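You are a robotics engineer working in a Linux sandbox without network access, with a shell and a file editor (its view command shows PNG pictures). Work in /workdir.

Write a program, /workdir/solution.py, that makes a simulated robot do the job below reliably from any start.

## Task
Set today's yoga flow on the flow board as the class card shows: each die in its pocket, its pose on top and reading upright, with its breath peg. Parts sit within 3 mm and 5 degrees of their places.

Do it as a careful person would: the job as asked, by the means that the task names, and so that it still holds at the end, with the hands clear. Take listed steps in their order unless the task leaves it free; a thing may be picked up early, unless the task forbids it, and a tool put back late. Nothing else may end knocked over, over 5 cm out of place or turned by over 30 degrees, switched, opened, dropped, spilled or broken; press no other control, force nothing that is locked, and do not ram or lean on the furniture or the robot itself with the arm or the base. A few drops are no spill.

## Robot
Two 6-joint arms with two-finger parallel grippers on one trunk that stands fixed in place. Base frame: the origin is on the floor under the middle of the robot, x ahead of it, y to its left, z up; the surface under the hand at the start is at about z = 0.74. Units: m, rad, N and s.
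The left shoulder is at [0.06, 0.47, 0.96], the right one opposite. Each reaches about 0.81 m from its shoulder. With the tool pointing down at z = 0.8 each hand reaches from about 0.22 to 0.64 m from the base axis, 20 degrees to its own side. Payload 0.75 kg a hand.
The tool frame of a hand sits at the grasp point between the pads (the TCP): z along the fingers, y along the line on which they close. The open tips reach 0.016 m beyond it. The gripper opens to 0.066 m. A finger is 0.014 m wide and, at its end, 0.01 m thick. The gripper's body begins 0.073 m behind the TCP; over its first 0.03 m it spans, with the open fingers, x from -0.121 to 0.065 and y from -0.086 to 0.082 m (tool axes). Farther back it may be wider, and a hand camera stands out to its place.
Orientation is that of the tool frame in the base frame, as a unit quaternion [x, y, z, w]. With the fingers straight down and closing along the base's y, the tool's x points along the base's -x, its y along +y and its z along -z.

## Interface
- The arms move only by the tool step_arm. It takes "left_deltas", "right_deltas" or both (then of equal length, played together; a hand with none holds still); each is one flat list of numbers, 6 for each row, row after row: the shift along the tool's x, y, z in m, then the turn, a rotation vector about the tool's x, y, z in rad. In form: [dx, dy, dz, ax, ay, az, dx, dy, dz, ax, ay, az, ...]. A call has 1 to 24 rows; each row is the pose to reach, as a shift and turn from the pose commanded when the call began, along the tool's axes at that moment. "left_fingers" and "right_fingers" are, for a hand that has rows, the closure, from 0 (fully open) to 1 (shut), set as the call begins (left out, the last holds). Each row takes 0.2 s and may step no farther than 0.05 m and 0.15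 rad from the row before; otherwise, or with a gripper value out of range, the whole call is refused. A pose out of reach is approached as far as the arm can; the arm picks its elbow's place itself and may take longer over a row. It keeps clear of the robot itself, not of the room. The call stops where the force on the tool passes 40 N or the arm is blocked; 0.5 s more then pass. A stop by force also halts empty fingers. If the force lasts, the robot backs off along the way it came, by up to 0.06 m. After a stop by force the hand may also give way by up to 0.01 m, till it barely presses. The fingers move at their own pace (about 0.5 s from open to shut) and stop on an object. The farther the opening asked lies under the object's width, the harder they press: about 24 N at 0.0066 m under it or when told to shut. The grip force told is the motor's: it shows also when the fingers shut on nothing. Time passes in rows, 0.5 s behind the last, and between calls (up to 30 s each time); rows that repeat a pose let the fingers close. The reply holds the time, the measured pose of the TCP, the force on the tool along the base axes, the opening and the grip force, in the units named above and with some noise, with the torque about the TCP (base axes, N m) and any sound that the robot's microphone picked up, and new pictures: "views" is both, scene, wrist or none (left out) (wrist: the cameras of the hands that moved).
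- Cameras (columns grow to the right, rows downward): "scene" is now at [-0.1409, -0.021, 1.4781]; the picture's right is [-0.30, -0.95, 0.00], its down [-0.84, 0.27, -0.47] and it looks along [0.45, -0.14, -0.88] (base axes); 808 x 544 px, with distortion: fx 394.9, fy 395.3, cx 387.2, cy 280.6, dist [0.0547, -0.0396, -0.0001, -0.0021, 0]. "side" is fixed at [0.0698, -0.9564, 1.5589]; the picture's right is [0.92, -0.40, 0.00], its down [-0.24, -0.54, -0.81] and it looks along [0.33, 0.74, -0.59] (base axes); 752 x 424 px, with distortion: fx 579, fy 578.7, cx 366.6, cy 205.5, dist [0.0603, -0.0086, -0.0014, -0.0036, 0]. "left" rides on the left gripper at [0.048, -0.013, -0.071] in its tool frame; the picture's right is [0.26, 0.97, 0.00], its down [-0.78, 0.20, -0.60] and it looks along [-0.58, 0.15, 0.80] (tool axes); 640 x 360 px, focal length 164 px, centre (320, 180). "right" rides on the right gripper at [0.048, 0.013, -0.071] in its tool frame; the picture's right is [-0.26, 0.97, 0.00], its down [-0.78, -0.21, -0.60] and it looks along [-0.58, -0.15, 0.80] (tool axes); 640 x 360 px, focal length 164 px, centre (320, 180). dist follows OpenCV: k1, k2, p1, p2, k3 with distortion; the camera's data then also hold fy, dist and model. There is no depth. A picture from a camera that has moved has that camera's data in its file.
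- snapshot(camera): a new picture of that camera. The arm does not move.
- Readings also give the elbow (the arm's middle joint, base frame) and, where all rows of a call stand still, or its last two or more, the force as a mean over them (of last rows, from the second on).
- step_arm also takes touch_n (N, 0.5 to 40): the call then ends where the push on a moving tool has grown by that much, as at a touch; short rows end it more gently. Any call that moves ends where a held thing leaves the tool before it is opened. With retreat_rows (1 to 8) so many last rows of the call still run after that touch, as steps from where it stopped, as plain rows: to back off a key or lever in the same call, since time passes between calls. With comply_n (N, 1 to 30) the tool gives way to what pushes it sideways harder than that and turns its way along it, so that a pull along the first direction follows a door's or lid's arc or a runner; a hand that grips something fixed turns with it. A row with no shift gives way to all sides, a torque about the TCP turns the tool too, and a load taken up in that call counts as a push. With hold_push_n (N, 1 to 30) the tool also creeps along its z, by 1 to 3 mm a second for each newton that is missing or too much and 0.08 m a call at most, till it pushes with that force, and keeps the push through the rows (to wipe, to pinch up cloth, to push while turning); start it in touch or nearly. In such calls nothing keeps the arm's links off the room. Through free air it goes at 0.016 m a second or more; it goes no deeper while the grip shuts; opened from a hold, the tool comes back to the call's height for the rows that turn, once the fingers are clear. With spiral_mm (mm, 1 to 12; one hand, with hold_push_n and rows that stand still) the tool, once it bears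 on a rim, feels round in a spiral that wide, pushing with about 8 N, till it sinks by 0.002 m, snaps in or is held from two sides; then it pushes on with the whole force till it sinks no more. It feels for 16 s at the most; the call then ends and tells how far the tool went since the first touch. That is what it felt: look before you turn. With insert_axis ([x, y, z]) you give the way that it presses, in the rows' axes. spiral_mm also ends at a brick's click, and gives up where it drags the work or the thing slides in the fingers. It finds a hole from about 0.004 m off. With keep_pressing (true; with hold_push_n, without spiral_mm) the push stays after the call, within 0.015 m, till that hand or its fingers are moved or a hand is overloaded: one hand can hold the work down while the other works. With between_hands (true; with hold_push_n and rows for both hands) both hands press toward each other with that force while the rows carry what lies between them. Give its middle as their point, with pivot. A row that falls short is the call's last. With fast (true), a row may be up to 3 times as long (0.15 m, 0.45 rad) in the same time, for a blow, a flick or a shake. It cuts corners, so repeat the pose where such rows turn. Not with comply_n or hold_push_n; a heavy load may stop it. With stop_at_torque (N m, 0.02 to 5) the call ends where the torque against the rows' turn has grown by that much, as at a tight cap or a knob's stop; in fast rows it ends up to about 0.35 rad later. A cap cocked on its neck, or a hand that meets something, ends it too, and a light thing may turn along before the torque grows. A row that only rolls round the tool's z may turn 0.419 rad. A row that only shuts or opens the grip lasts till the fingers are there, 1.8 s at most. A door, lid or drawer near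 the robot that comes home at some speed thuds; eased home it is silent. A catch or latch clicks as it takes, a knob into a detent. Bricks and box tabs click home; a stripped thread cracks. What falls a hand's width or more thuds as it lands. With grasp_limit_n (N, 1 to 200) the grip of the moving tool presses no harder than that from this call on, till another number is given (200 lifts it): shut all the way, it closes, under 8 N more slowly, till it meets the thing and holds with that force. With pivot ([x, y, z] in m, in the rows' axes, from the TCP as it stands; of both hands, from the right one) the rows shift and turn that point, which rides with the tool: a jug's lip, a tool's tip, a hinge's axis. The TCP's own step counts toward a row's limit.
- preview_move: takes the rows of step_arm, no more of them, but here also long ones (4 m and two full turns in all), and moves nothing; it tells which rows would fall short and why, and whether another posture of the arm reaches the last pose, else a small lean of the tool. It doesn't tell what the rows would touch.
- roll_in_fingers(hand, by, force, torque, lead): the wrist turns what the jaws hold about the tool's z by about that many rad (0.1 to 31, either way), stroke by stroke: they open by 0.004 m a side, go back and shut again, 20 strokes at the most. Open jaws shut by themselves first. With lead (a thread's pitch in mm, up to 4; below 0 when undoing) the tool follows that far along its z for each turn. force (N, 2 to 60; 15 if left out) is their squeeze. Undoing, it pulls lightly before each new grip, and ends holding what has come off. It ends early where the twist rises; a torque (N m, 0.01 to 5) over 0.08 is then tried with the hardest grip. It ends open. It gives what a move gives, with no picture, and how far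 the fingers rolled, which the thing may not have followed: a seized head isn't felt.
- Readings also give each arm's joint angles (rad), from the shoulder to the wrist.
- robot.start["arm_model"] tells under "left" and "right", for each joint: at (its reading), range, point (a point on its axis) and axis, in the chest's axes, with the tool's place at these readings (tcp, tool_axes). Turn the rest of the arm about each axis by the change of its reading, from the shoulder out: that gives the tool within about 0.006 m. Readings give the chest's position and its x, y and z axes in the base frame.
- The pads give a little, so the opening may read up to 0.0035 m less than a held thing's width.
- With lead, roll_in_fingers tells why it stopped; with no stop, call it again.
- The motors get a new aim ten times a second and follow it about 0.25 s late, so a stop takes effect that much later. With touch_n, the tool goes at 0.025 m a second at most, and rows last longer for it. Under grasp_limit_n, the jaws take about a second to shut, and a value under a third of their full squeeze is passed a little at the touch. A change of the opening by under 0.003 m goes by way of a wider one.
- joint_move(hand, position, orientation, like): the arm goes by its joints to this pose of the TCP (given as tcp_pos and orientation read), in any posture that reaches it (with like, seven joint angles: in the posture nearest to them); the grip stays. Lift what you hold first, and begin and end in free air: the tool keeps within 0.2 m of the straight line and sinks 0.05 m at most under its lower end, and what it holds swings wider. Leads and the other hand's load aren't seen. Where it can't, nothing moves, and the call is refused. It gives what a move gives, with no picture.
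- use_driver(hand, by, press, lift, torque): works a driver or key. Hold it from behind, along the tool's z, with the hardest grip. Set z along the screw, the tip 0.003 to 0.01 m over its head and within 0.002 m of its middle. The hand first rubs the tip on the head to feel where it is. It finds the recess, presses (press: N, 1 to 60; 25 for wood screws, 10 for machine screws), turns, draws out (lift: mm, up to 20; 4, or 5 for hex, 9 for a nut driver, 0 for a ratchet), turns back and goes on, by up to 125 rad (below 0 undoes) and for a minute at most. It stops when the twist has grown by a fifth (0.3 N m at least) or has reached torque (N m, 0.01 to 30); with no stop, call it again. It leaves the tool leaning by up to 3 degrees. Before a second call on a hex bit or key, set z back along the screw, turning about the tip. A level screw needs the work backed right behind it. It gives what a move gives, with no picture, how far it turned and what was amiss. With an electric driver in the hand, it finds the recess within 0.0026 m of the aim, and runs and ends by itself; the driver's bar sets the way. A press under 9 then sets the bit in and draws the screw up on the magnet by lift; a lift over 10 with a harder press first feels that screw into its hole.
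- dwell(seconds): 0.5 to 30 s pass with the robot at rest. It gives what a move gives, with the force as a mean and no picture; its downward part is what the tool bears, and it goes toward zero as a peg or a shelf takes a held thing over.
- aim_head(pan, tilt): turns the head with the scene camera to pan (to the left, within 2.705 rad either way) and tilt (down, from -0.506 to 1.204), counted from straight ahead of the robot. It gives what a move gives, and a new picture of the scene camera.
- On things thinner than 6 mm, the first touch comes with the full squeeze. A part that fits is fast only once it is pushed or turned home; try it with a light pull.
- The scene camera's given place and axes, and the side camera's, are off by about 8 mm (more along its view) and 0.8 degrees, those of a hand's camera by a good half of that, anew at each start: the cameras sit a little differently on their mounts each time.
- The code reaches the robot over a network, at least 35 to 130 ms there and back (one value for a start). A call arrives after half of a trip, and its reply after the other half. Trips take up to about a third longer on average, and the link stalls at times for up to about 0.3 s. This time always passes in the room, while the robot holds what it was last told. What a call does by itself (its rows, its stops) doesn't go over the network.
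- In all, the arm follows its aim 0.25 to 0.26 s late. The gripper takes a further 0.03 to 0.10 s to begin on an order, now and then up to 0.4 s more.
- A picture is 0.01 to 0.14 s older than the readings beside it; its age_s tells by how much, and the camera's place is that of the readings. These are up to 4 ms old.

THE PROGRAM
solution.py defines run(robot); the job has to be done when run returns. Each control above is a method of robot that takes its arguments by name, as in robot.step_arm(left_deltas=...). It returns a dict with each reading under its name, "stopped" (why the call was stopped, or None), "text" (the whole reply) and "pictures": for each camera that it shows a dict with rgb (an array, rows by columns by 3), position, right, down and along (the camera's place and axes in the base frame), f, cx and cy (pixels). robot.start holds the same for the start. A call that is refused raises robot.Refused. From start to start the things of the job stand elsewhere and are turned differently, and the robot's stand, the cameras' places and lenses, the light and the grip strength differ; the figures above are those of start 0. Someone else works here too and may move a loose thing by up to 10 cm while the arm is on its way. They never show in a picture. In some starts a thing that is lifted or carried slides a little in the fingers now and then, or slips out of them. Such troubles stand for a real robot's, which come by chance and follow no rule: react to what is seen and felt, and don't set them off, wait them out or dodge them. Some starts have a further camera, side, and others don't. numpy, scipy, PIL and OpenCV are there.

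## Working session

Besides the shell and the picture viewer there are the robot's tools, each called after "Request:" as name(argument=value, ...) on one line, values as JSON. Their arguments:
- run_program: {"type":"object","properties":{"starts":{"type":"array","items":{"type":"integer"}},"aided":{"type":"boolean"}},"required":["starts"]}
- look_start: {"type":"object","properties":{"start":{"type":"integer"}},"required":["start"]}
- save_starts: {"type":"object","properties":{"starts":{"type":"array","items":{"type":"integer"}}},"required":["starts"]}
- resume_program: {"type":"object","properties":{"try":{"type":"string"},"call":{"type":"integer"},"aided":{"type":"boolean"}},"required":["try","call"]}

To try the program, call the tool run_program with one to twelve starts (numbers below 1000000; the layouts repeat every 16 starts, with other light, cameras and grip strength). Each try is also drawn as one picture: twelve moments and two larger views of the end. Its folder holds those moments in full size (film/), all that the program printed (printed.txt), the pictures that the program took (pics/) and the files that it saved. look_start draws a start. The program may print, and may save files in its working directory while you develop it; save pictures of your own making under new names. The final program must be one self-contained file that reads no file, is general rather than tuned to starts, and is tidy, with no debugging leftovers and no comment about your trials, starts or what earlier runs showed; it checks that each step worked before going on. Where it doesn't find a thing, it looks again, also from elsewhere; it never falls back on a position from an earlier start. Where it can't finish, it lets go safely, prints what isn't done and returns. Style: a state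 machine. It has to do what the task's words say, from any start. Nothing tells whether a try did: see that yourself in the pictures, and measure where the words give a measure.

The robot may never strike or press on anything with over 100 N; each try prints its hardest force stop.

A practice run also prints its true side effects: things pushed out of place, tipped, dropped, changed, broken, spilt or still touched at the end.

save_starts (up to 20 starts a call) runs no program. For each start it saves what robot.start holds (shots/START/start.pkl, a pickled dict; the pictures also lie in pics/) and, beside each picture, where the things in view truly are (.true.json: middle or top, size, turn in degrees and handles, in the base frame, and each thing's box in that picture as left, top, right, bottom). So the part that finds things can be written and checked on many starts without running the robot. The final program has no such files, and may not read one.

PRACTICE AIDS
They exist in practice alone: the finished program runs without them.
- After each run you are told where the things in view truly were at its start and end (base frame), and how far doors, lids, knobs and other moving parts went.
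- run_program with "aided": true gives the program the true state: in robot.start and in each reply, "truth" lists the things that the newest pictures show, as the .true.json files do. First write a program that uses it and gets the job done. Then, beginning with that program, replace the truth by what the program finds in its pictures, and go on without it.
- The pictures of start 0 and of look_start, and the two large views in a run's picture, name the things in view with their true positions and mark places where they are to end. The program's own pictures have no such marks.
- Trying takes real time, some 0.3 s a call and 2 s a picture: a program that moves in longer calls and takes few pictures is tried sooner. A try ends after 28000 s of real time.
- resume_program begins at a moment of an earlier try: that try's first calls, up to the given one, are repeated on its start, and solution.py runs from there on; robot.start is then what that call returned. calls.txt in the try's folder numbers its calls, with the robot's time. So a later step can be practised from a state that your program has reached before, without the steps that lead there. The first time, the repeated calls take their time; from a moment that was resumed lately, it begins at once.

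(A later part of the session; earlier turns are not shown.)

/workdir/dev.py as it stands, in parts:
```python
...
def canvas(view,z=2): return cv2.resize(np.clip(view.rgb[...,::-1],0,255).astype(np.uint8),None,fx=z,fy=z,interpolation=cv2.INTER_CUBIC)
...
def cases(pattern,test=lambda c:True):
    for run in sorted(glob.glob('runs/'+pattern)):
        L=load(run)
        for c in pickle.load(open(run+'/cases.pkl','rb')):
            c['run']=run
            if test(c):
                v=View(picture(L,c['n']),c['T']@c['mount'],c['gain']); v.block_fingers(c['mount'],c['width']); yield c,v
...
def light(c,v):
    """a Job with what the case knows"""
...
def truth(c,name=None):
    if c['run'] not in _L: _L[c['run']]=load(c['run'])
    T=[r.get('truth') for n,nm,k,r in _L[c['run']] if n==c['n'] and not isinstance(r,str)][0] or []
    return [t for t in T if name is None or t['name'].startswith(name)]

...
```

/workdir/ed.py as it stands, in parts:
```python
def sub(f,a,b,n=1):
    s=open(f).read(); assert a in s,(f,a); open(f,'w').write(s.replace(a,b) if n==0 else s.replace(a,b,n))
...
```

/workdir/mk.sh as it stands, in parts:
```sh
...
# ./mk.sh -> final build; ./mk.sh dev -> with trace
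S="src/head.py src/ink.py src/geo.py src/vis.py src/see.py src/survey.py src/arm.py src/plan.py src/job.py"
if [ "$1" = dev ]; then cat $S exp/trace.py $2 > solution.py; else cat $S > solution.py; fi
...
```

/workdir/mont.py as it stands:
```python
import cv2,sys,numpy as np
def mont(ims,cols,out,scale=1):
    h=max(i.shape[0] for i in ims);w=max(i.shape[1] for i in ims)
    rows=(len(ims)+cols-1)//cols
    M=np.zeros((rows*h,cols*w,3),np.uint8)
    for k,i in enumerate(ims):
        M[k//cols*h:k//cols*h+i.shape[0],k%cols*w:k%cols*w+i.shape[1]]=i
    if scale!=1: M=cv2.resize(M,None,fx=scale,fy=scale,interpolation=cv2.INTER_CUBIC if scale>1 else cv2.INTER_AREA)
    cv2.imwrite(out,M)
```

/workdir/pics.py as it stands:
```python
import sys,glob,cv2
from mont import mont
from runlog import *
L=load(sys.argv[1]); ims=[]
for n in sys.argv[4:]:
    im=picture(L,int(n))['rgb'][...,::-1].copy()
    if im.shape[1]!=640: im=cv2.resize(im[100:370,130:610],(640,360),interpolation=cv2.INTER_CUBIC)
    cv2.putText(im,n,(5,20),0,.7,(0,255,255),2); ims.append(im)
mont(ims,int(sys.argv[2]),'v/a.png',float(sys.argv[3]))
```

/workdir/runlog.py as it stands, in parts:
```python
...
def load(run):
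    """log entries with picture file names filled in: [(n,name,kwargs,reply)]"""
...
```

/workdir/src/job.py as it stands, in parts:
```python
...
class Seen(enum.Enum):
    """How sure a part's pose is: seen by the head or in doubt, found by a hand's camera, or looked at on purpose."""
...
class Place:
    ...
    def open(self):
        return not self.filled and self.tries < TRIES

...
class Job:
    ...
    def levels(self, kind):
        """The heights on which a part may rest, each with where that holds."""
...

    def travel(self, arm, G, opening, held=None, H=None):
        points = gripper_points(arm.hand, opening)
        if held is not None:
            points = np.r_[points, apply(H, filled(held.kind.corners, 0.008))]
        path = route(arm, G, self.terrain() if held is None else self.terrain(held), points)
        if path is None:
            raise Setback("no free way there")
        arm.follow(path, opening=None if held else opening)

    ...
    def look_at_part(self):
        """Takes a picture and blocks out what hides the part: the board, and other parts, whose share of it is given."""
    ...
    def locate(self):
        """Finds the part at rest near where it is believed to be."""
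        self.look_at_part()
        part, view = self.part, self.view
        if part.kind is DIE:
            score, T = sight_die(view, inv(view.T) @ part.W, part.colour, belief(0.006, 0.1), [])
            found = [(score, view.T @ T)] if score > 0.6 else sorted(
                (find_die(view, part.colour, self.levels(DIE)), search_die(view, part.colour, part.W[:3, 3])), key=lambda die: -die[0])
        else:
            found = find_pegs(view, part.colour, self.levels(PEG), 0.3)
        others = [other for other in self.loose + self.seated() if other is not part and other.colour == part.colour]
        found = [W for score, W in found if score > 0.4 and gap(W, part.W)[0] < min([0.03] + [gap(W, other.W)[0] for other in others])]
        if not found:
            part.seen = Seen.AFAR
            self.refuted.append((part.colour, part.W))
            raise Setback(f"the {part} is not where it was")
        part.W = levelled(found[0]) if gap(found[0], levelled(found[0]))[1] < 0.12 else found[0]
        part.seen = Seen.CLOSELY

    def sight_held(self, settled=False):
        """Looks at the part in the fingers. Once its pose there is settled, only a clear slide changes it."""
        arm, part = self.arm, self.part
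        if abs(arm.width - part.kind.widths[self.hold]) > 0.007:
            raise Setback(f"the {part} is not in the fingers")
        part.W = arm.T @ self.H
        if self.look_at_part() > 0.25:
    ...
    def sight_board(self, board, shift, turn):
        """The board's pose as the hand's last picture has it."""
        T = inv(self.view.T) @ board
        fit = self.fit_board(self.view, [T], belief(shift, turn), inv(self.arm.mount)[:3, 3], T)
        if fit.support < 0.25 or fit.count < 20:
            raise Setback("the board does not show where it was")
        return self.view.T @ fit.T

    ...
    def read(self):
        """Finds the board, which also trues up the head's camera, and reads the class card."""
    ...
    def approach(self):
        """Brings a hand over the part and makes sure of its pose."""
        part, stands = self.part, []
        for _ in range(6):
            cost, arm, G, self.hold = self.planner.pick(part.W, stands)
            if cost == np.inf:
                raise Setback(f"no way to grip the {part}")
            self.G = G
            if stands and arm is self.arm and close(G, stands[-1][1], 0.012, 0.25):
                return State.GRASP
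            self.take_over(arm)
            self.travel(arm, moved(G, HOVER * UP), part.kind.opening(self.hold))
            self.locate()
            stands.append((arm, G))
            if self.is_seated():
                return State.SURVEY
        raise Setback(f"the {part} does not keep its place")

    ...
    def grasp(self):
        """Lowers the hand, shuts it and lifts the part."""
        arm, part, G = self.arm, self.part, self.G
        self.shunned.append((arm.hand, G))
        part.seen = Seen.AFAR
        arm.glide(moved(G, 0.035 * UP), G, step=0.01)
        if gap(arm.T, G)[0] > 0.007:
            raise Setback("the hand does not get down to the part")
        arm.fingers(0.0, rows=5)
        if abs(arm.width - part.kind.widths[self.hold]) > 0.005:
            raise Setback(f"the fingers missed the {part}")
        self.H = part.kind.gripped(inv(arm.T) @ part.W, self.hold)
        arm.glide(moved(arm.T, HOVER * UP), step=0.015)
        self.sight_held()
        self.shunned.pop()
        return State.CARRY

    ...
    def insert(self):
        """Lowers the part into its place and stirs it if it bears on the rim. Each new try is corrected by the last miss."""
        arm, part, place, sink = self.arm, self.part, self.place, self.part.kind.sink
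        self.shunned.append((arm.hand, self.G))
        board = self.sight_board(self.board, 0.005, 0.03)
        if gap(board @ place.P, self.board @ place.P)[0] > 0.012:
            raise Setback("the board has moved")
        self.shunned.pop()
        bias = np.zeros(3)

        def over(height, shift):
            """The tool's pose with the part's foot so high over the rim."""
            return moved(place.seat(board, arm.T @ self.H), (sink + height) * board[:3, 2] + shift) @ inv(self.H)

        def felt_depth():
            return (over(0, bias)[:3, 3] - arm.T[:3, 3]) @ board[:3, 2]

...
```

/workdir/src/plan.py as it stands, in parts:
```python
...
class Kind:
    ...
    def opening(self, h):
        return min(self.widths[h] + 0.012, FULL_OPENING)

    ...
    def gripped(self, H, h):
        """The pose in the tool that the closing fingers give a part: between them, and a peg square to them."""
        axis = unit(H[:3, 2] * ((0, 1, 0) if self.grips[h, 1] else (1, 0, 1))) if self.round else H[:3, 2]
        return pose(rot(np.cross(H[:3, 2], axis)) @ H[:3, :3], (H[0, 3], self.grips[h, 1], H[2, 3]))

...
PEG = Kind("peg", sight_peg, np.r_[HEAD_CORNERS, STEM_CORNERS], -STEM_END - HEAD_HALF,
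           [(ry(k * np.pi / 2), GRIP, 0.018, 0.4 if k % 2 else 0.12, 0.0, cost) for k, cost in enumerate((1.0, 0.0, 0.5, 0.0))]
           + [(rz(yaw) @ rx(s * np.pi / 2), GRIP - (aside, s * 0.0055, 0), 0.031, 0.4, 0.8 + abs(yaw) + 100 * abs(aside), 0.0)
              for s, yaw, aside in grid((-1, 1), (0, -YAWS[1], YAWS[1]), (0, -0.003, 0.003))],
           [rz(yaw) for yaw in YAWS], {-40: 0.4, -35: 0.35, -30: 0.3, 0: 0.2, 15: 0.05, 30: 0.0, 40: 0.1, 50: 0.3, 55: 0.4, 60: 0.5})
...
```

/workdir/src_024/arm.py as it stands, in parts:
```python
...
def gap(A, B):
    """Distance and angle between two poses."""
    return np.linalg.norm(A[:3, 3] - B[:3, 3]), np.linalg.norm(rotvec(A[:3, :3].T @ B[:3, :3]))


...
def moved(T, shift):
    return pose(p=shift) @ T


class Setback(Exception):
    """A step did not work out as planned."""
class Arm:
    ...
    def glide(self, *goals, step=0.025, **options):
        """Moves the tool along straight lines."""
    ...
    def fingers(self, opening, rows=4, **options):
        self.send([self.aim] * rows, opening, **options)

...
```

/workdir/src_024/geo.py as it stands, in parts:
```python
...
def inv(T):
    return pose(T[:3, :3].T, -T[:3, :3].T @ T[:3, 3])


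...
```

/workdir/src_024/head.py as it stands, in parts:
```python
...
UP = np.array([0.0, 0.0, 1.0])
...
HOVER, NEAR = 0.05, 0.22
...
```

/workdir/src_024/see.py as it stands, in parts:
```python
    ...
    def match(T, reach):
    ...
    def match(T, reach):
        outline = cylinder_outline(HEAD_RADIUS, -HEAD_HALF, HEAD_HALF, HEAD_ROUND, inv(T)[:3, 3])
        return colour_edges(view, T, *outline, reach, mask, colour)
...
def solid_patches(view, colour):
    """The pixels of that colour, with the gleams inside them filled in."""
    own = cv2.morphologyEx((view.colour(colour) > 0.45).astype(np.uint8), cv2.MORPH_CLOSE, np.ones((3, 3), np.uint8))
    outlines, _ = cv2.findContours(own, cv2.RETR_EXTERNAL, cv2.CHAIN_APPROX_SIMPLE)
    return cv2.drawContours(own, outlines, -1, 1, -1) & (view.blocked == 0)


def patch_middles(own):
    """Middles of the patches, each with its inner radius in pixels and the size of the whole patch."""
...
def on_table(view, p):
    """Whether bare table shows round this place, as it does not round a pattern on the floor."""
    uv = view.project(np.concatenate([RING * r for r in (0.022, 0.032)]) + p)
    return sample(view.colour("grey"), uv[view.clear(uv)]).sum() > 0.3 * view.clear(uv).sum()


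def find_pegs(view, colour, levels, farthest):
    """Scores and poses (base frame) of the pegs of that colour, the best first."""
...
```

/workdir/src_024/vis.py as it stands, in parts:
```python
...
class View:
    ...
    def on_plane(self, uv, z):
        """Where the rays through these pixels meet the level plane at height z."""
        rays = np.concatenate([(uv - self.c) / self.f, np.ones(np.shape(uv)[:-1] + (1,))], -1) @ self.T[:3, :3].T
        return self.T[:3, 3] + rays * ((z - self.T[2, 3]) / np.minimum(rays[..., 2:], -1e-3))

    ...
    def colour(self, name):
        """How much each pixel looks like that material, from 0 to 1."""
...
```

```bash
cd /workdir && cat > t87.py <<'E'
from dev import *
out=[]
for c,v in cases('025_start181',lambda c:c['n'] in (406,413,457)):
    j=light(c,v); j.view=v; j.look_at_part()
    f=find_pegs(v,'orange',j.levels(PEG),.3); print(c['n'],[(round(s,2),W[:3,3]*1e3,W[:3,2]*10) for s,W in f], [t['centre'] for t in truth(c,'orange')])
    own=solid_patches(v,'orange')
    for uv,r,a in patch_middles(own): 
        p=v.on_plane(uv,.76); print('   patch',uv,round(r,1),a,p*1e3,on_table(v,p))
    im=canvas(v,1); m=np.dstack([(v.colour('orange')*255).astype(np.uint8)]*3); m[...,0]=(v.colour('grey')*160).astype(np.uint8)
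    out.append(np.hstack([im,m]))
cv2.imwrite('v/a.png',np.vstack(out))
E
python3 t87.py | cut -c1-220 | head -60
```

```text
406 [] [[0.34, -0.295, 0.755], [0.582, -0.095, 0.77], [0.554, 0.107, 0.77]]
   patch [ 332.6  167.7] 3.6 252 [ 349.6 -292.3  760. ] True
   patch [ 326.4  169.3] 3.3 252 [ 348.5 -297.4  760. ] True
   patch [ 336.4  162.2] 3.1 252 [ 347.  -287.6  760. ] True
   patch [ 124.  218.] 2.7 88 [ 297.6 -504.1  760. ] True
   patch [ 125.1  222.5] 2.6 88 [ 302.3 -504.6  760. ] True
   patch [ 122.   210.9] 2.5 88 [ 289.9 -503.8  760. ] True
   patch [ 320.   167.1] 2.5 252 [ 344.3 -301.3  760. ] True
   patch [ 336.   155.4] 2.2 252 [ 341.9 -285.3  760. ] True
413 [] [[0.34, -0.295, 0.755], [0.582, -0.095, 0.77], [0.554, 0.107, 0.77]]
   patch [ 333.8  166.5] 3.1 175 [ 350.1 -291.5  760. ] True
   patch [ 328.   168.9] 3.1 175 [ 349.6 -296.5  760. ] True
   patch [ 124.  219.] 2.7 87 [ 299.3 -505.9  760. ] True
   patch [ 121.9  211.3] 2.7 87 [ 290.9 -505.5  760. ] True
   patch [ 336.2  161.5] 2.7 175 [ 347.3 -287.9  760. ] True
   patch [ 124.9  222.8] 2.5 87 [ 303.4 -506.3  760. ] True
   patch [ 322.3  168.1] 2.4 175 [ 346.9 -300.4  760. ] True
   patch [ 336.4  157.3] 2.3 175 [ 344.3 -286.2  760. ] True
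457 [(np.float64(0.92), array([ 341.2, -292.1,  761.3]), array([  0.,   0.,  10.]))] [[0.34, -0.295, 0.755], [0.582, -0.095, 0.77], [0.554, 0.107, 0.77]]
   patch [ 284.8  341.4] 16.2 2488 [ -8421.6 169211.5  15739.1] False
   patch [ 314.2  335.9] 15.0 2488 [-29189.  162164.5  14177.1] False
   patch [ 310.9  105.8] 8.1 638 [ 342.1 -297.5  760. ] True
   patch [ 312.9  122.6] 7.7 638 [ 338.1 -284.2  760. ] True
   patch [ 105.7  233.3] 4.6 177 [624.2 -41.1 760. ] True
   patch [  98.8  233.4] 4.1 177 [633.2 -40.6 760. ] True
   patch [ 385.4  332. ] 4.0 147 [-79876.7 149486.2  15787.5] False
   patch [ 309.5  312.2] 3.8 2488 [-6845.7 43845.    760. ] False
   patch [ 370.9  322.1] 3.7 125 [-68929.5 147166.6   9373.9] False
   patch [ 408.3  355.2] 3.5 102 [-97527.5 156606.2  30182.3] False
   patch [ 386.  339.] 3.4 147 [-80691.3 152612.2  19806.8] False
   patch [ 112.2  231.5] 2.8 177 [611.2 -49.1 760. ] True
   patch [ 386.4  343.7] 2.5 147 [-81215.7 154671.2  22450.2] False
   patch [ 407.8  349.9] 2.1 102 [-96895.8 154240.6  27135.7] False
   patch [ 374.5  326.3] 2.1 125 [-71769.5 148543.5  11967.4] False
```

View /workdir/v/a.png

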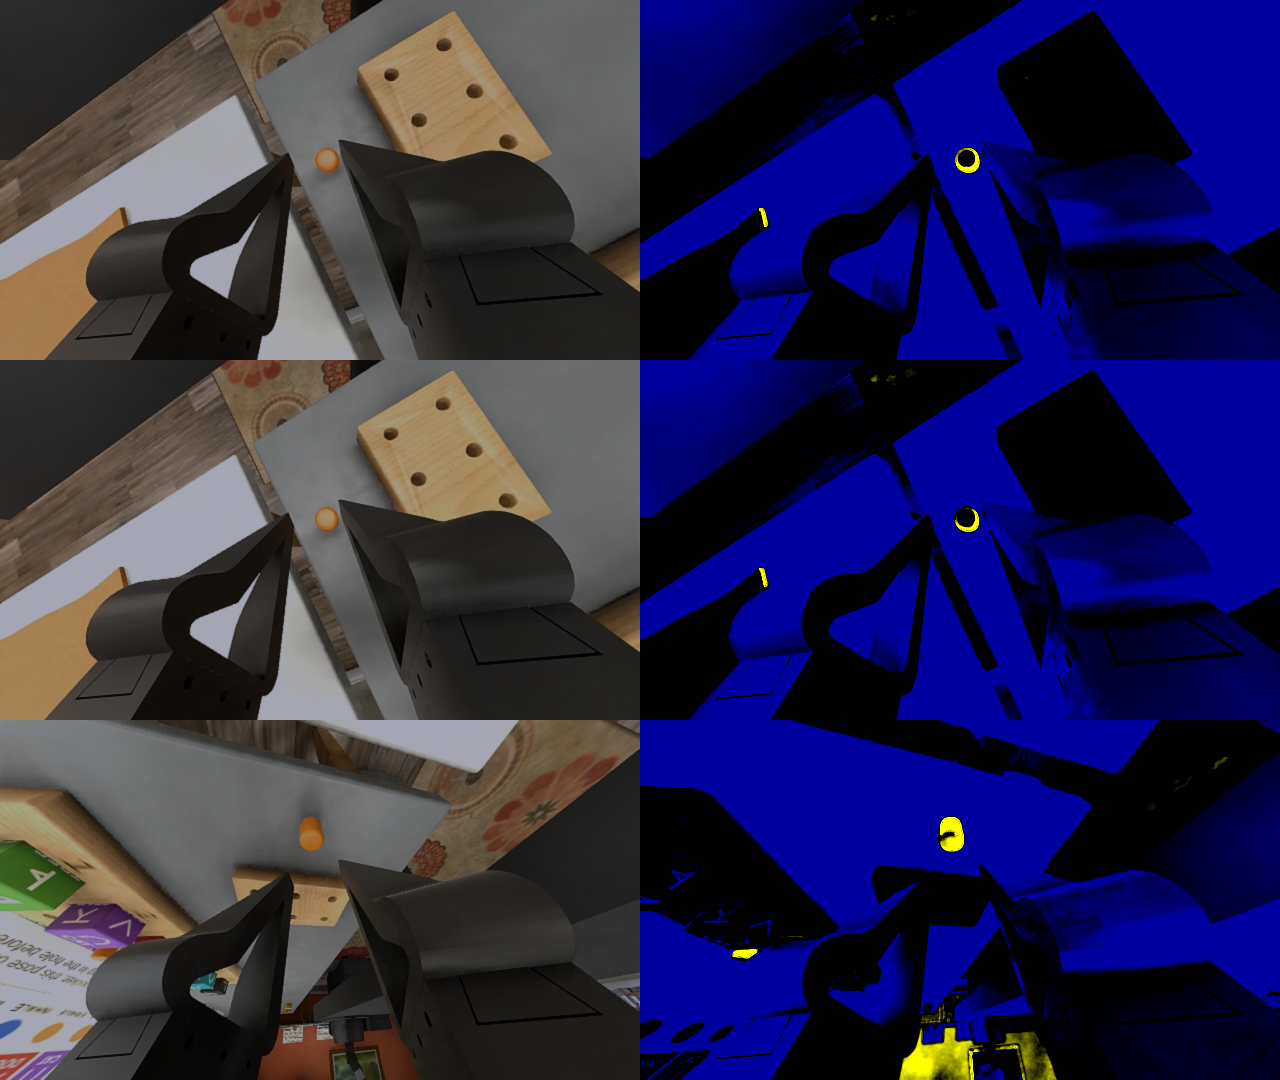

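```bash
cd /workdir && cat t65.py; echo; cat t68.py; ls runs | cut -c1-3 | uniq -c | tr '\n' ' '; ls runs/018_start83/pics | head -3
```

```text
from dev import *
from multiprocessing import Pool
def one(run):
  cv2.setNumThreads(1); out=[]
  for c,v in cases(run[5:],lambda c:c['why']=='locate' and c['kind']=='peg'):
    j=light(c,v); j.look_at_part()
    bt=truth(c,'flow board') or [t for n,nm,k,r in _L[run][:5] for t in r.get('truth') or [] if t['name']=='flow board']
    B=pose(rz(np.radians(bt[0]['yaw'])),bt[0]['centre']); B[2,3]=BOARD_TOP; M=c['board']@inv(B)
    ts=sorted(truth(c,c['colour']+' breath'),key=lambda t:np.linalg.norm(apply(M,np.array(t['centre']))-c['W'][:3,3]))
    f=sorted(find_pegs(v,c['colour'],j.levels(PEG),.3),key=lambda f:gap(f[1],c['W'])[0])
    t=ts[0] if ts else None; W=f[0][1] if f else None
    if t is None or W is None: out.append((run,c['n'],'none',t and (t['centre'],t['tilt']),W is None)); continue
    e=apply(W,np.array([0,0,-.0055]))-apply(M,np.array(t['centre'])); tl=np.degrees(np.arccos(W[2,2]))
    bad=abs(tl-t['tilt'])>15 or np.linalg.norm(e)>.011
    out.append((run,c['n'],'BAD' if bad else 'ok','%.2f'%f[0][0],'e',e*1e3,'tilt %.0f/%d'%(tl,t['tilt']),'gap %.0f'%(gap(W,c['W'])[0]*1e3)))
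  return out
import dev; _L=dev._L
with Pool(2) as p: R=sum(p.map(one,sorted(glob.glob('runs/'+sys.argv[1]))),[])
print(len(R),sum(r[2]=='ok' for r in R),'lying ok',sum(r[2]=='ok' and not r[6].endswith('/0') for r in R),'min score',sorted(r[3] for r in R if r[2]=='ok')[:8])
for r in R:
    if r[2]!='ok': print(r[0][5:],*r[1:])

# every survey picture of the given runs: are all unseated parts found, and no others?
from dev import *
from multiprocessing import Pool
from runlog import Replay
import re
def one(run):
    cv2.setNumThreads(1)
    R=Replay(run); L=R.L; out=[]
    j=Job(R); j.arms[0].swing=j.arms[1].swing=lambda G:None
    R.i=3; j.read(); j.park=lambda a:None
    ns=[int(x) for x in re.findall(r'^survey #(\d+)',open(run+'/trace.txt').read(),re.M)][::int(sys.argv[2])]
    for i,(n,nm,k,r) in enumerate(L):
        if n in ns and nm=='aim_head':
            T=r['truth']; b=[t for t in T if t['name']=='flow board'][0]; B=pose(rz(np.radians(b['yaw'])),b['centre'][:2]+[BOARD_TOP]); rest=[t for t in T if 'pose die' in t['name'] or 'breath peg' in t['name']]
            for p in j.places:
                X=(B@p.P)[:3,3]-(0,0,.0055*(p.kind is PEG)); m=[t for t in rest if t['name'].startswith(p.colour) and np.linalg.norm(X-t['centre'])<.004 and t['tilt']<4]
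                p.filled=bool(m); rest=[t for t in rest if t not in m]
            was=[p.filled for p in j.places]; R.i=i; j.loose=[]; t0=time.time(); j.survey(); M=j.board@inv(B); s=''
            s+=''.join(' LOST:'+p.name for p,w in zip(j.places,was) if w and not p.filled)
            for p in j.loose:
                m=[t for t in rest if t['name'].startswith(p.colour) and np.linalg.norm(apply(M,np.array(t['centre']))-p.W[:3,3])<.03]
                if not m: s+=' GHOST:%s%s'%(p.colour,(p.W[:3,3]*1e3).astype(int))
                else:
                    m=min(m,key=lambda t:np.linalg.norm(apply(M,np.array(t['centre']))-p.W[:3,3])); rest.remove(m)
                    if p.kind is PEG and abs(np.degrees(np.arccos(p.W[2,2]))-m['tilt'])>30: s+=' att%d'%m['tilt']
            s+=''.join(' MISS:%s%s t%d'%(t['name'][:6],(np.array(t['centre'])*1e3).astype(int),t['tilt']) for t in rest)
            out.append((n,s))
    msg=run[5:]+' %d:'%len(out); last=None
    for n,s in out:
        key=re.sub(r'\d','',s)
        if s and key!=last: msg+='\n   #%d%s'%(n,s)
        last=key
    return msg
with Pool(2) as p: print('\n'.join(p.map(one,[r for r in sorted(glob.glob('runs/'+sys.argv[1])) if os.path.exists(r+'/trace.txt')],1)))
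      1 002       1 003       3 004       1 005       1 006       1 007       8 008       1 009       8 010       1 011       3 012       4 013       6 014       8 015       4 016      12 017       8 018      12 019       8 020       6 021       1 022       4 023       8 024      12 025 000_left.json
000_left.png
000_right.json
```

```bash
cd /workdir && (time python3 t65.py '0[12][459]_*') > /tmp/t65a.txt 2>&1; cut -c1-150 /tmp/t65a.txt | head -50
```

```text
multiprocessing.pool.RemoteTraceback: 
"""
Traceback (most recent call last):
  File "/workdir/t65.py", line 5, in one
    for c,v in cases(run[5:],lambda c:c['why']=='locate' and c['kind']=='peg'):
               ~~~~~^^^^^^^^^^^^^^^^^^^^^^^^^^^^^^^^^^^^^^^^^^^^^^^^^^^^^^^^^^
  File "/workdir/dev.py", line 35, in cases
    L=load(run)
  File "/workdir/runlog.py", line 14, in load
    assert files[i].endswith(c+'.png'),(n,name,files[i]); p['file']=files[i]; i+=1
           ~~~~~^^^
IndexError: list index out of range
"""

The above exception was the direct cause of the following exception:

Traceback (most recent call last):
  File "/workdir/t65.py", line 18, in <module>
    with Pool(2) as p: R=sum(p.map(one,sorted(glob.glob('runs/'+sys.argv[1]))),[])
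                             ~~~~~^^^^^^^^^^^^^^^^^^^^^^^^^^^^^^^^^^^^^^^^^^^^
IndexError: list index out of range

real	1m54.205s
user	3m29.163s
sys	0m6.307s
```

```bash
cd /workdir && sed -i "s|sorted(glob.glob('runs/'+sys.argv\[1\]))|sorted(sum((glob.glob('runs/'+a) for a in sys.argv[1:]),[]))|" t65.py && (time python3 t65.py '019_*' '024_*' '025_*') > /tmp/t65a.txt 2>&1; cut -c1-150 /tmp/t65a.txt | head -60
```

```text
517 502 lying ok 78 min score ['0.74', '0.75', '0.82', '0.83', '0.83', '0.84', '0.85', '0.87']
024_start138 141 none None False
024_start138 152 none None False
024_start138 155 none None False
024_start138 165 none None False
024_start138 167 none None False
024_start138 183 none None False
024_start138 188 none None False
024_start138 190 none None False
024_start138 200 none None False
024_start138 204 none None False
024_start138 232 none None False
024_start143 484 BAD 0.58 e [-0.6 -0.3 -4.2] tilt 28/90 gap 5
024_start148 62 BAD 0.71 e [  4.   20.1 -24.4] tilt 29/152 gap 20
025_start181 406 none ([0.34, -0.295, 0.755], 0) True
025_start181 413 none ([0.34, -0.295, 0.755], 0) True

real	2m11.931s
user	3m49.862s
sys	0m5.068s
```

```bash
cd /workdir && python3 - <<'E'
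from ed import *
sub('src/see.py','''    """The pixels of that colour, with the gleams inside them filled in."""
    own = cv2.morphologyEx((view.colour(colour) > 0.45).astype(np.uint8), cv2.MORPH_CLOSE, np.ones((3, 3), np.uint8))
    outlines, _ = cv2.findContours(own, cv2.RETR_EXTERNAL, cv2.CHAIN_APPROX_SIMPLE)
    return cv2.drawContours(own, outlines, -1, 1, -1) & (view.blocked == 0)
''','''    """The pixels of that colour, with the gleams filled in that they enclose, wholly or as an open ring."""
    own = cv2.morphologyEx((view.colour(colour) > 0.45).astype(np.uint8), cv2.MORPH_CLOSE, np.ones((3, 3), np.uint8))
    for outline in cv2.findContours(own, cv2.RETR_EXTERNAL, cv2.CHAIN_APPROX_SIMPLE)[0]:
        hull = cv2.convexHull(outline)
        radius = cv2.minEnclosingCircle(hull)[1]
        ring = 6 < radius < 30 and cv2.contourArea(hull) > 0.65 * np.pi * radius ** 2
        cv2.drawContours(own, [hull if ring else outline], -1, 1, -1)
    return own & (view.blocked == 0)
''')
sub('src/job.py','''            self.travel(arm, moved(G, HOVER * UP), part.kind.opening(self.hold))
            self.locate()
            stands.append((arm, G))
''','''            with self.attempt(G):
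                self.travel(arm, moved(G, HOVER * UP), part.kind.opening(self.hold))
                self.locate()
            stands.append((arm, G))
''')
sub('src/job.py','''        self.shunned.append((arm.hand, G))
        part.seen = Seen.AFAR
        arm.glide(moved(G, 0.035 * UP), G, step=0.01)
        if gap(arm.T, G)[0] > 0.007:
            raise Setback("the hand does not get down to the part")
        arm.fingers(0.0, rows=5)
        if abs(arm.width - part.kind.widths[self.hold]) > 0.005:
            raise Setback(f"the fingers missed the {part}")
        self.H = part.kind.gripped(inv(arm.T) @ part.W, self.hold)
        arm.glide(moved(arm.T, HOVER * UP), step=0.015)
        self.sight_held()
        self.shunned.pop()
''','''        part.seen = Seen.AFAR
        with self.attempt(G):
            arm.glide(moved(G, 0.035 * UP), G, step=0.01)
            if gap(arm.T, G)[0] > 0.007:
                raise Setback("the hand does not get down to the part")
            arm.fingers(0.0, rows=5)
            if abs(arm.width - part.kind.widths[self.hold]) > 0.005:
                raise Setback(f"the fingers missed the {part}")
            self.H = part.kind.gripped(inv(arm.T) @ part.W, self.hold)
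            arm.glide(moved(arm.T, HOVER * UP), step=0.015)
            self.sight_held()
''')
sub('src/job.py','''        self.shunned.append((arm.hand, self.G))
        board = self.sight_board(self.board, 0.005, 0.03)
        if gap(board @ place.P, self.board @ place.P)[0] > 0.012:
            raise Setback("the board has moved")
        self.shunned.pop()
''','''        with self.attempt(self.G):
            board = self.sight_board(self.board, 0.005, 0.03)
            if gap(board @ place.P, self.board @ place.P)[0] > 0.012:
                raise Setback("the board has moved")
''')
sub('src/job.py','''    def travel(self, arm, G, opening, held=None, H=None):
''','''    @contextlib.contextmanager
    def attempt(self, G):
        """If the steps within fail, later plans shun this pose of the working arm."""
        self.shunned.append((self.arm.hand, G))
        yield
        self.shunned.pop()

    def travel(self, arm, G, opening, held=None, H=None):
''')
E
python3 t87.py | grep -v patch | cut -c1-200; (time python3 t65.py '019_*' '024_*' '025_*') > /tmp/t65b.txt 2>&1; grep -v start138 /tmp/t65b.txt | cut -c1-150 | head -30
```

```text
406 [(np.float64(1.09), array([ 342.4, -293.5,  759.9]), array([  0.,   0.,  10.]))] [[0.34, -0.295, 0.755], [0.582, -0.095, 0.77], [0.554, 0.107, 0.77]]
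413 [(np.float64(0.94), array([ 341.4, -294.2,  751.2]), array([ -0.,   0., -10.]))] [[0.34, -0.295, 0.755], [0.582, -0.095, 0.77], [0.554, 0.107, 0.77]]
457 [(np.float64(1.04), array([ 341.1, -291.6,  760.4]), array([  0.,   0.,  10.]))] [[0.34, -0.295, 0.755], [0.582, -0.095, 0.77], [0.554, 0.107, 0.77]]
517 502 lying ok 77 min score ['0.77', '0.79', '0.80', '0.81', '0.81', '0.87', '0.88', '0.88']
024_start143 484 BAD 0.64 e [-0.9  0.4 -4.3] tilt 27/90 gap 5
024_start148 62 BAD 0.68 e [  4.   20.1 -24.4] tilt 30/152 gap 20
024_start149 530 BAD 0.86 e [ 0.5 -0.5 -8.2] tilt 0/180 gap 1
025_start181 413 BAD 0.94 e [ 0.5 -2.5  1.7] tilt 180/0 gap 7

real	2m9.682s
user	3m46.136s
sys	0m4.008s
```

```bash
cd /workdir && cp src_024/see.py src/see.py && grep -B12 -A6 "!! grasp #32" runs/025_start179/trace.txt | cut -c1-170 | tail -22; python3 moved.py runs/025_start179 | head -5;  grep -B8 -A12 "!! approach #331" runs/025_start185/trace.txt | cut -c1-170; python3 pics.py runs/025_start179 2 1 30 2>&1 | tail -1
```

```text
    cal left [-1.3 -4.2 -1.9] [ 1.1 -0.1  0. ] 0.88/126
    cal left [ 0.4  0.3  0.9] [-0.7 -0.  -0.1] 0.81/249
    cal left [-0.3  0.6  0.1] [ 0.1 -0.3 -0.3] 0.89/260
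    cal right [-6.9  4.1 -0.6] [-2.1 -1.3  1.6] 0.85/188
    cal right [ 1.2 -1.1 -2.7] [ 1.4 -0.   0. ] 0.89/268
    cal right [-0.5  2.7 -1.3] [-0.3  0.1  0.2] 0.83/124
    cal right [ 1.3 -0.9 -0.2] [ 0.1 -0.2 -0.4] 0.89/163
calibrate #24 t=62 ->CHOOSE 
choose #24 t=62 ->APPROACH =========== hole 4 blue at [ 326.7  144.3  760.7]
    locate #30 [ 1.7 -1.1 -0.3] [-0.  0. 10.]
approach #30 t=82 ->GRASP L(47,30)@[ 327  141  773] hold 0
      glide #31 lag [-1.4  0.8  0.4] z 773.6
  !! grasp #32 the fingers missed the blue peg
  !! grasp #32 the fingers missed the blue peg
recover #34 t=91 ->SURVEY 
survey #38 t=99 ->CHOOSE gre pur red yel tea bla blu blu blu_ ora ora ora board [ 591.2   88.9] -93.0 spots 8
choose #38 t=99 ->APPROACH =========== hole 1 blue at [ 373.2  141.7  760.7]
    locate #40 [ 1.9 -1.5  0.1] [-0. -0. 10.]
approach #40 t=112 ->GRASP L(-96,15)@[ 375  140  774] hold 0
      glide #41 lag [-2.1  0.4 -1.5] z 772.4
5 step_arm orange sw[ 476 -561  743] t0
8 step_arm white pet[515 567 784] t2
31 step_arm blue brea[336  57 749] t90
49 step_arm blue brea[548 259 780] t2
50 step_arm blue brea[548 259 773] t2
    board #321 0.55/100 loc [-0.5 -0.6 -0.6] off [ 0.1 -0.5  0.6] [-0.4 -0.6 -0.1] F [-0.6, 0.7, 4.9] H [ 3.4 -0.3 11.3] d [ 0.  0.  0.] [ 0.  0.  0.] s0.80
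insert #323 t=635 ->CHECK 
    locate #324 [-0.6 -1.  -0.1] [-0.1 -0.2  0.5]
    board #324 0.77/272 loc [-0.7 -1.6 -0.7] off [-0.4  0.   0. ] [ 0.1 -0.1  0.8] F [0.8, -0.7, -2.2] s0.80
check #324 t=635 ->SURVEY True
survey #328 t=644 ->CHOOSE blu blu_ board [ 586.4  184.7] -95.8 spots 9
choose #328 t=644 ->APPROACH =========== hole 5 blue at [ 378. -118.  749.]
    locate #331 [ 2.1 -0.6 -1.6] [ -0.3 -10.    0. ]
  !! approach #331 no way to grip the blue peg
  !! approach #331 no way to grip the blue peg
recover #333 t=661 ->SURVEY 
survey #337 t=670 ->CHOOSE blu blu_ board [ 586.4  184.7] -95.8 spots 9
choose #337 t=670 ->APPROACH =========== hole 5 blue at [ 395.1 -134.9  760.8]
    locate #340 [-0.2 -1.1  0.2] [-0. -0. 10.]
approach #340 t=683 ->GRASP L(-51,40)@[ 392 -132  773] hold 0
      glide #341 lag [ 0.6 -1.3  3.2] z 776.2
      glide #343 lag [ 0.7 -0.7  2.4] z 828.5
    held #344 H [  6.7   0.   13.5]  s0.83
grasp #344 t=689 ->CARRY w 16.6
    held #346 H [  7.    0.2  13.4] d [ 0.2  0.1 -0.2] [ 0.1 -0.1 -0.1] s0.93
carry #346 t=694 ->INSERT L(24,40)@[ 533   86  791]
    board #346 0.54/300 loc [-1.6 -0.9 -0. ] off [  1.3   2.6  48.8] [ 0.1  0.3  0. ] F [0.2, -1.8, 1.1] s0.93
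```

```bash
cd /workdir && python3 - <<'E'
from runlog import load
L=load('runs/025_start179')
for n,nm,k,r in L:
    if 27<=n<=35 and not isinstance(r,str):
        print(n,nm,r.get('t'),r.get('left_tcp_pos'),r.get('left_force'),r.get('left_width'),[(t['centre'],t['tilt']) for t in r.get('truth') or [] if 'blue' in t['name']], [l for l in r.get('text','').split('\n') if 'sound' in l])
E
python3 pics.py runs/025_start179 2 1 30 38
```

```text
27 joint_move 76.2 [0.2587, 0.5395, 1.0557] [0.1, 0.9, 0.6] 0.0661 [([0.374, -0.182, 0.755], 0), ([0.364, 0.138, 0.755], 0), ([0.317, 0.14, 0.755], 0)] []
28 step_arm 81.6 [0.3246, 0.1693, 0.8341] [-1.4, 1.8, 1.4] 0.0303 [([0.374, -0.182, 0.755], 0), ([0.364, 0.138, 0.755], 0), ([0.317, 0.14, 0.755], 0)] []
29 step_arm 82.4 [0.3102, 0.1501, 0.8204] [-1.2, 2.3, 0.5] 0.0303 [([0.374, -0.182, 0.755], 0), ([0.364, 0.138, 0.755], 0), ([0.317, 0.14, 0.755], 0)] []
30 snapshot None None None None [([0.374, -0.182, 0.755], 0), ([0.364, 0.138, 0.755], 0), ([0.317, 0.14, 0.755], 0)] []
31 step_arm 85.6 [0.313, 0.1492, 0.7694] [-1.1, 2.1, 1.5] 0.0303 [([0.374, -0.182, 0.755], 0), ([0.364, 0.138, 0.755], 0), ([0.336, 0.057, 0.749], 90)] []
32 step_arm 87.4 [0.3141, 0.1492, 0.7686] [-1.7, 3.4, 1.9] 0.0002 [([0.374, -0.182, 0.755], 0), ([0.364, 0.138, 0.755], 0), ([0.336, 0.057, 0.749], 90)] []
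33 step_arm 89.0 [0.3141, 0.149, 0.7686] [-0.8, 1.8, 0.2] 0.0299 [([0.374, -0.182, 0.755], 0), ([0.364, 0.138, 0.755], 0), ([0.336, 0.057, 0.749], 90)] []
34 step_arm 90.6 [0.3128, 0.1492, 0.8169] [0.2, 0.6, -2.4] 0.0299 [([0.374, -0.182, 0.755], 0), ([0.364, 0.138, 0.755], 0), ([0.336, 0.057, 0.749], 90)] []
35 step_arm 96.0 [0.2726, 0.5343, 1.0537] [1.6, 1.5, 0.2] 0.0661 [([0.374, -0.182, 0.755], 0), ([0.364, 0.138, 0.755], 0), ([0.336, 0.057, 0.749], 90)] []
```

View /workdir/v/a.png

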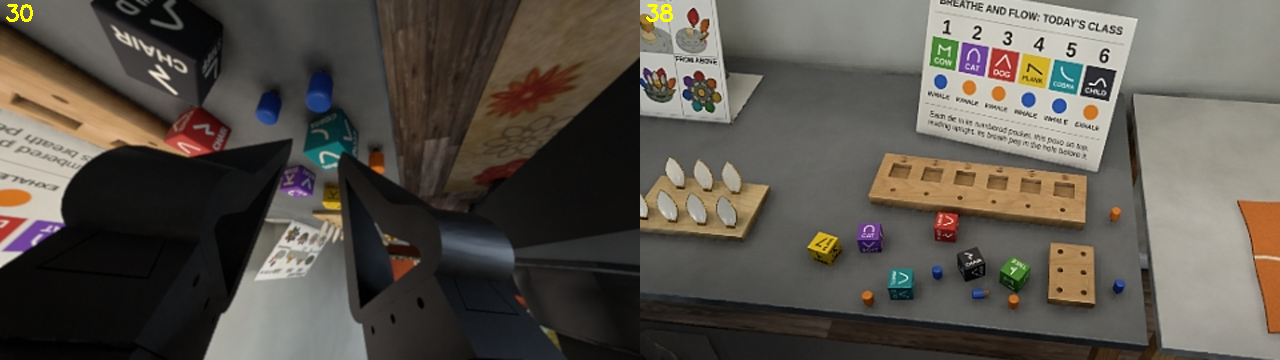

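```bash
cd /workdir && python3 - <<'E'
import glob,re
from runlog import load
import numpy as np
tot=0
for run in sorted(sum((glob.glob('runs/'+a) for a in ('016_*','017_*','018_*','019_*','025_*')),[])):
    try: T=open(run+'/trace.txt').read().split('\n')
    except: continue
    tot+=1; cur=None; out=[]
    for l in T:
        if '=====' in l: cur=l.split('= ')[1].split()[:3]
        m=re.match(r'  !! (grasp|carry|insert|set_down) #(\d+) (.*)',l)
        if m and ('left the tool' in l or 'not in the fingers' in l or 'held thing' in l):
            s='%s:%s%s'%(m[1],cur[0][0],cur[2][:3])+'#'+m[2]
            if s not in out: out.append(s)
    if out: print(run[5:],*out)
print(tot)
E
```

```text
018_start86 grasp:pgre#53
019_start100 carry:pbla#202
019_start105 carry:ppur#131
019_start107 carry:pred#77
019_start111 carry:hora#118
019_start116 grasp:pred#169 grasp:pbla#193 carry:pbla#219
025_start176 carry:pgre#175
025_start178 grasp:ptea#97 grasp:ptea#383
025_start180 grasp:pbla#107
025_start181 carry:ppur#300 grasp:ppur#376
48
```

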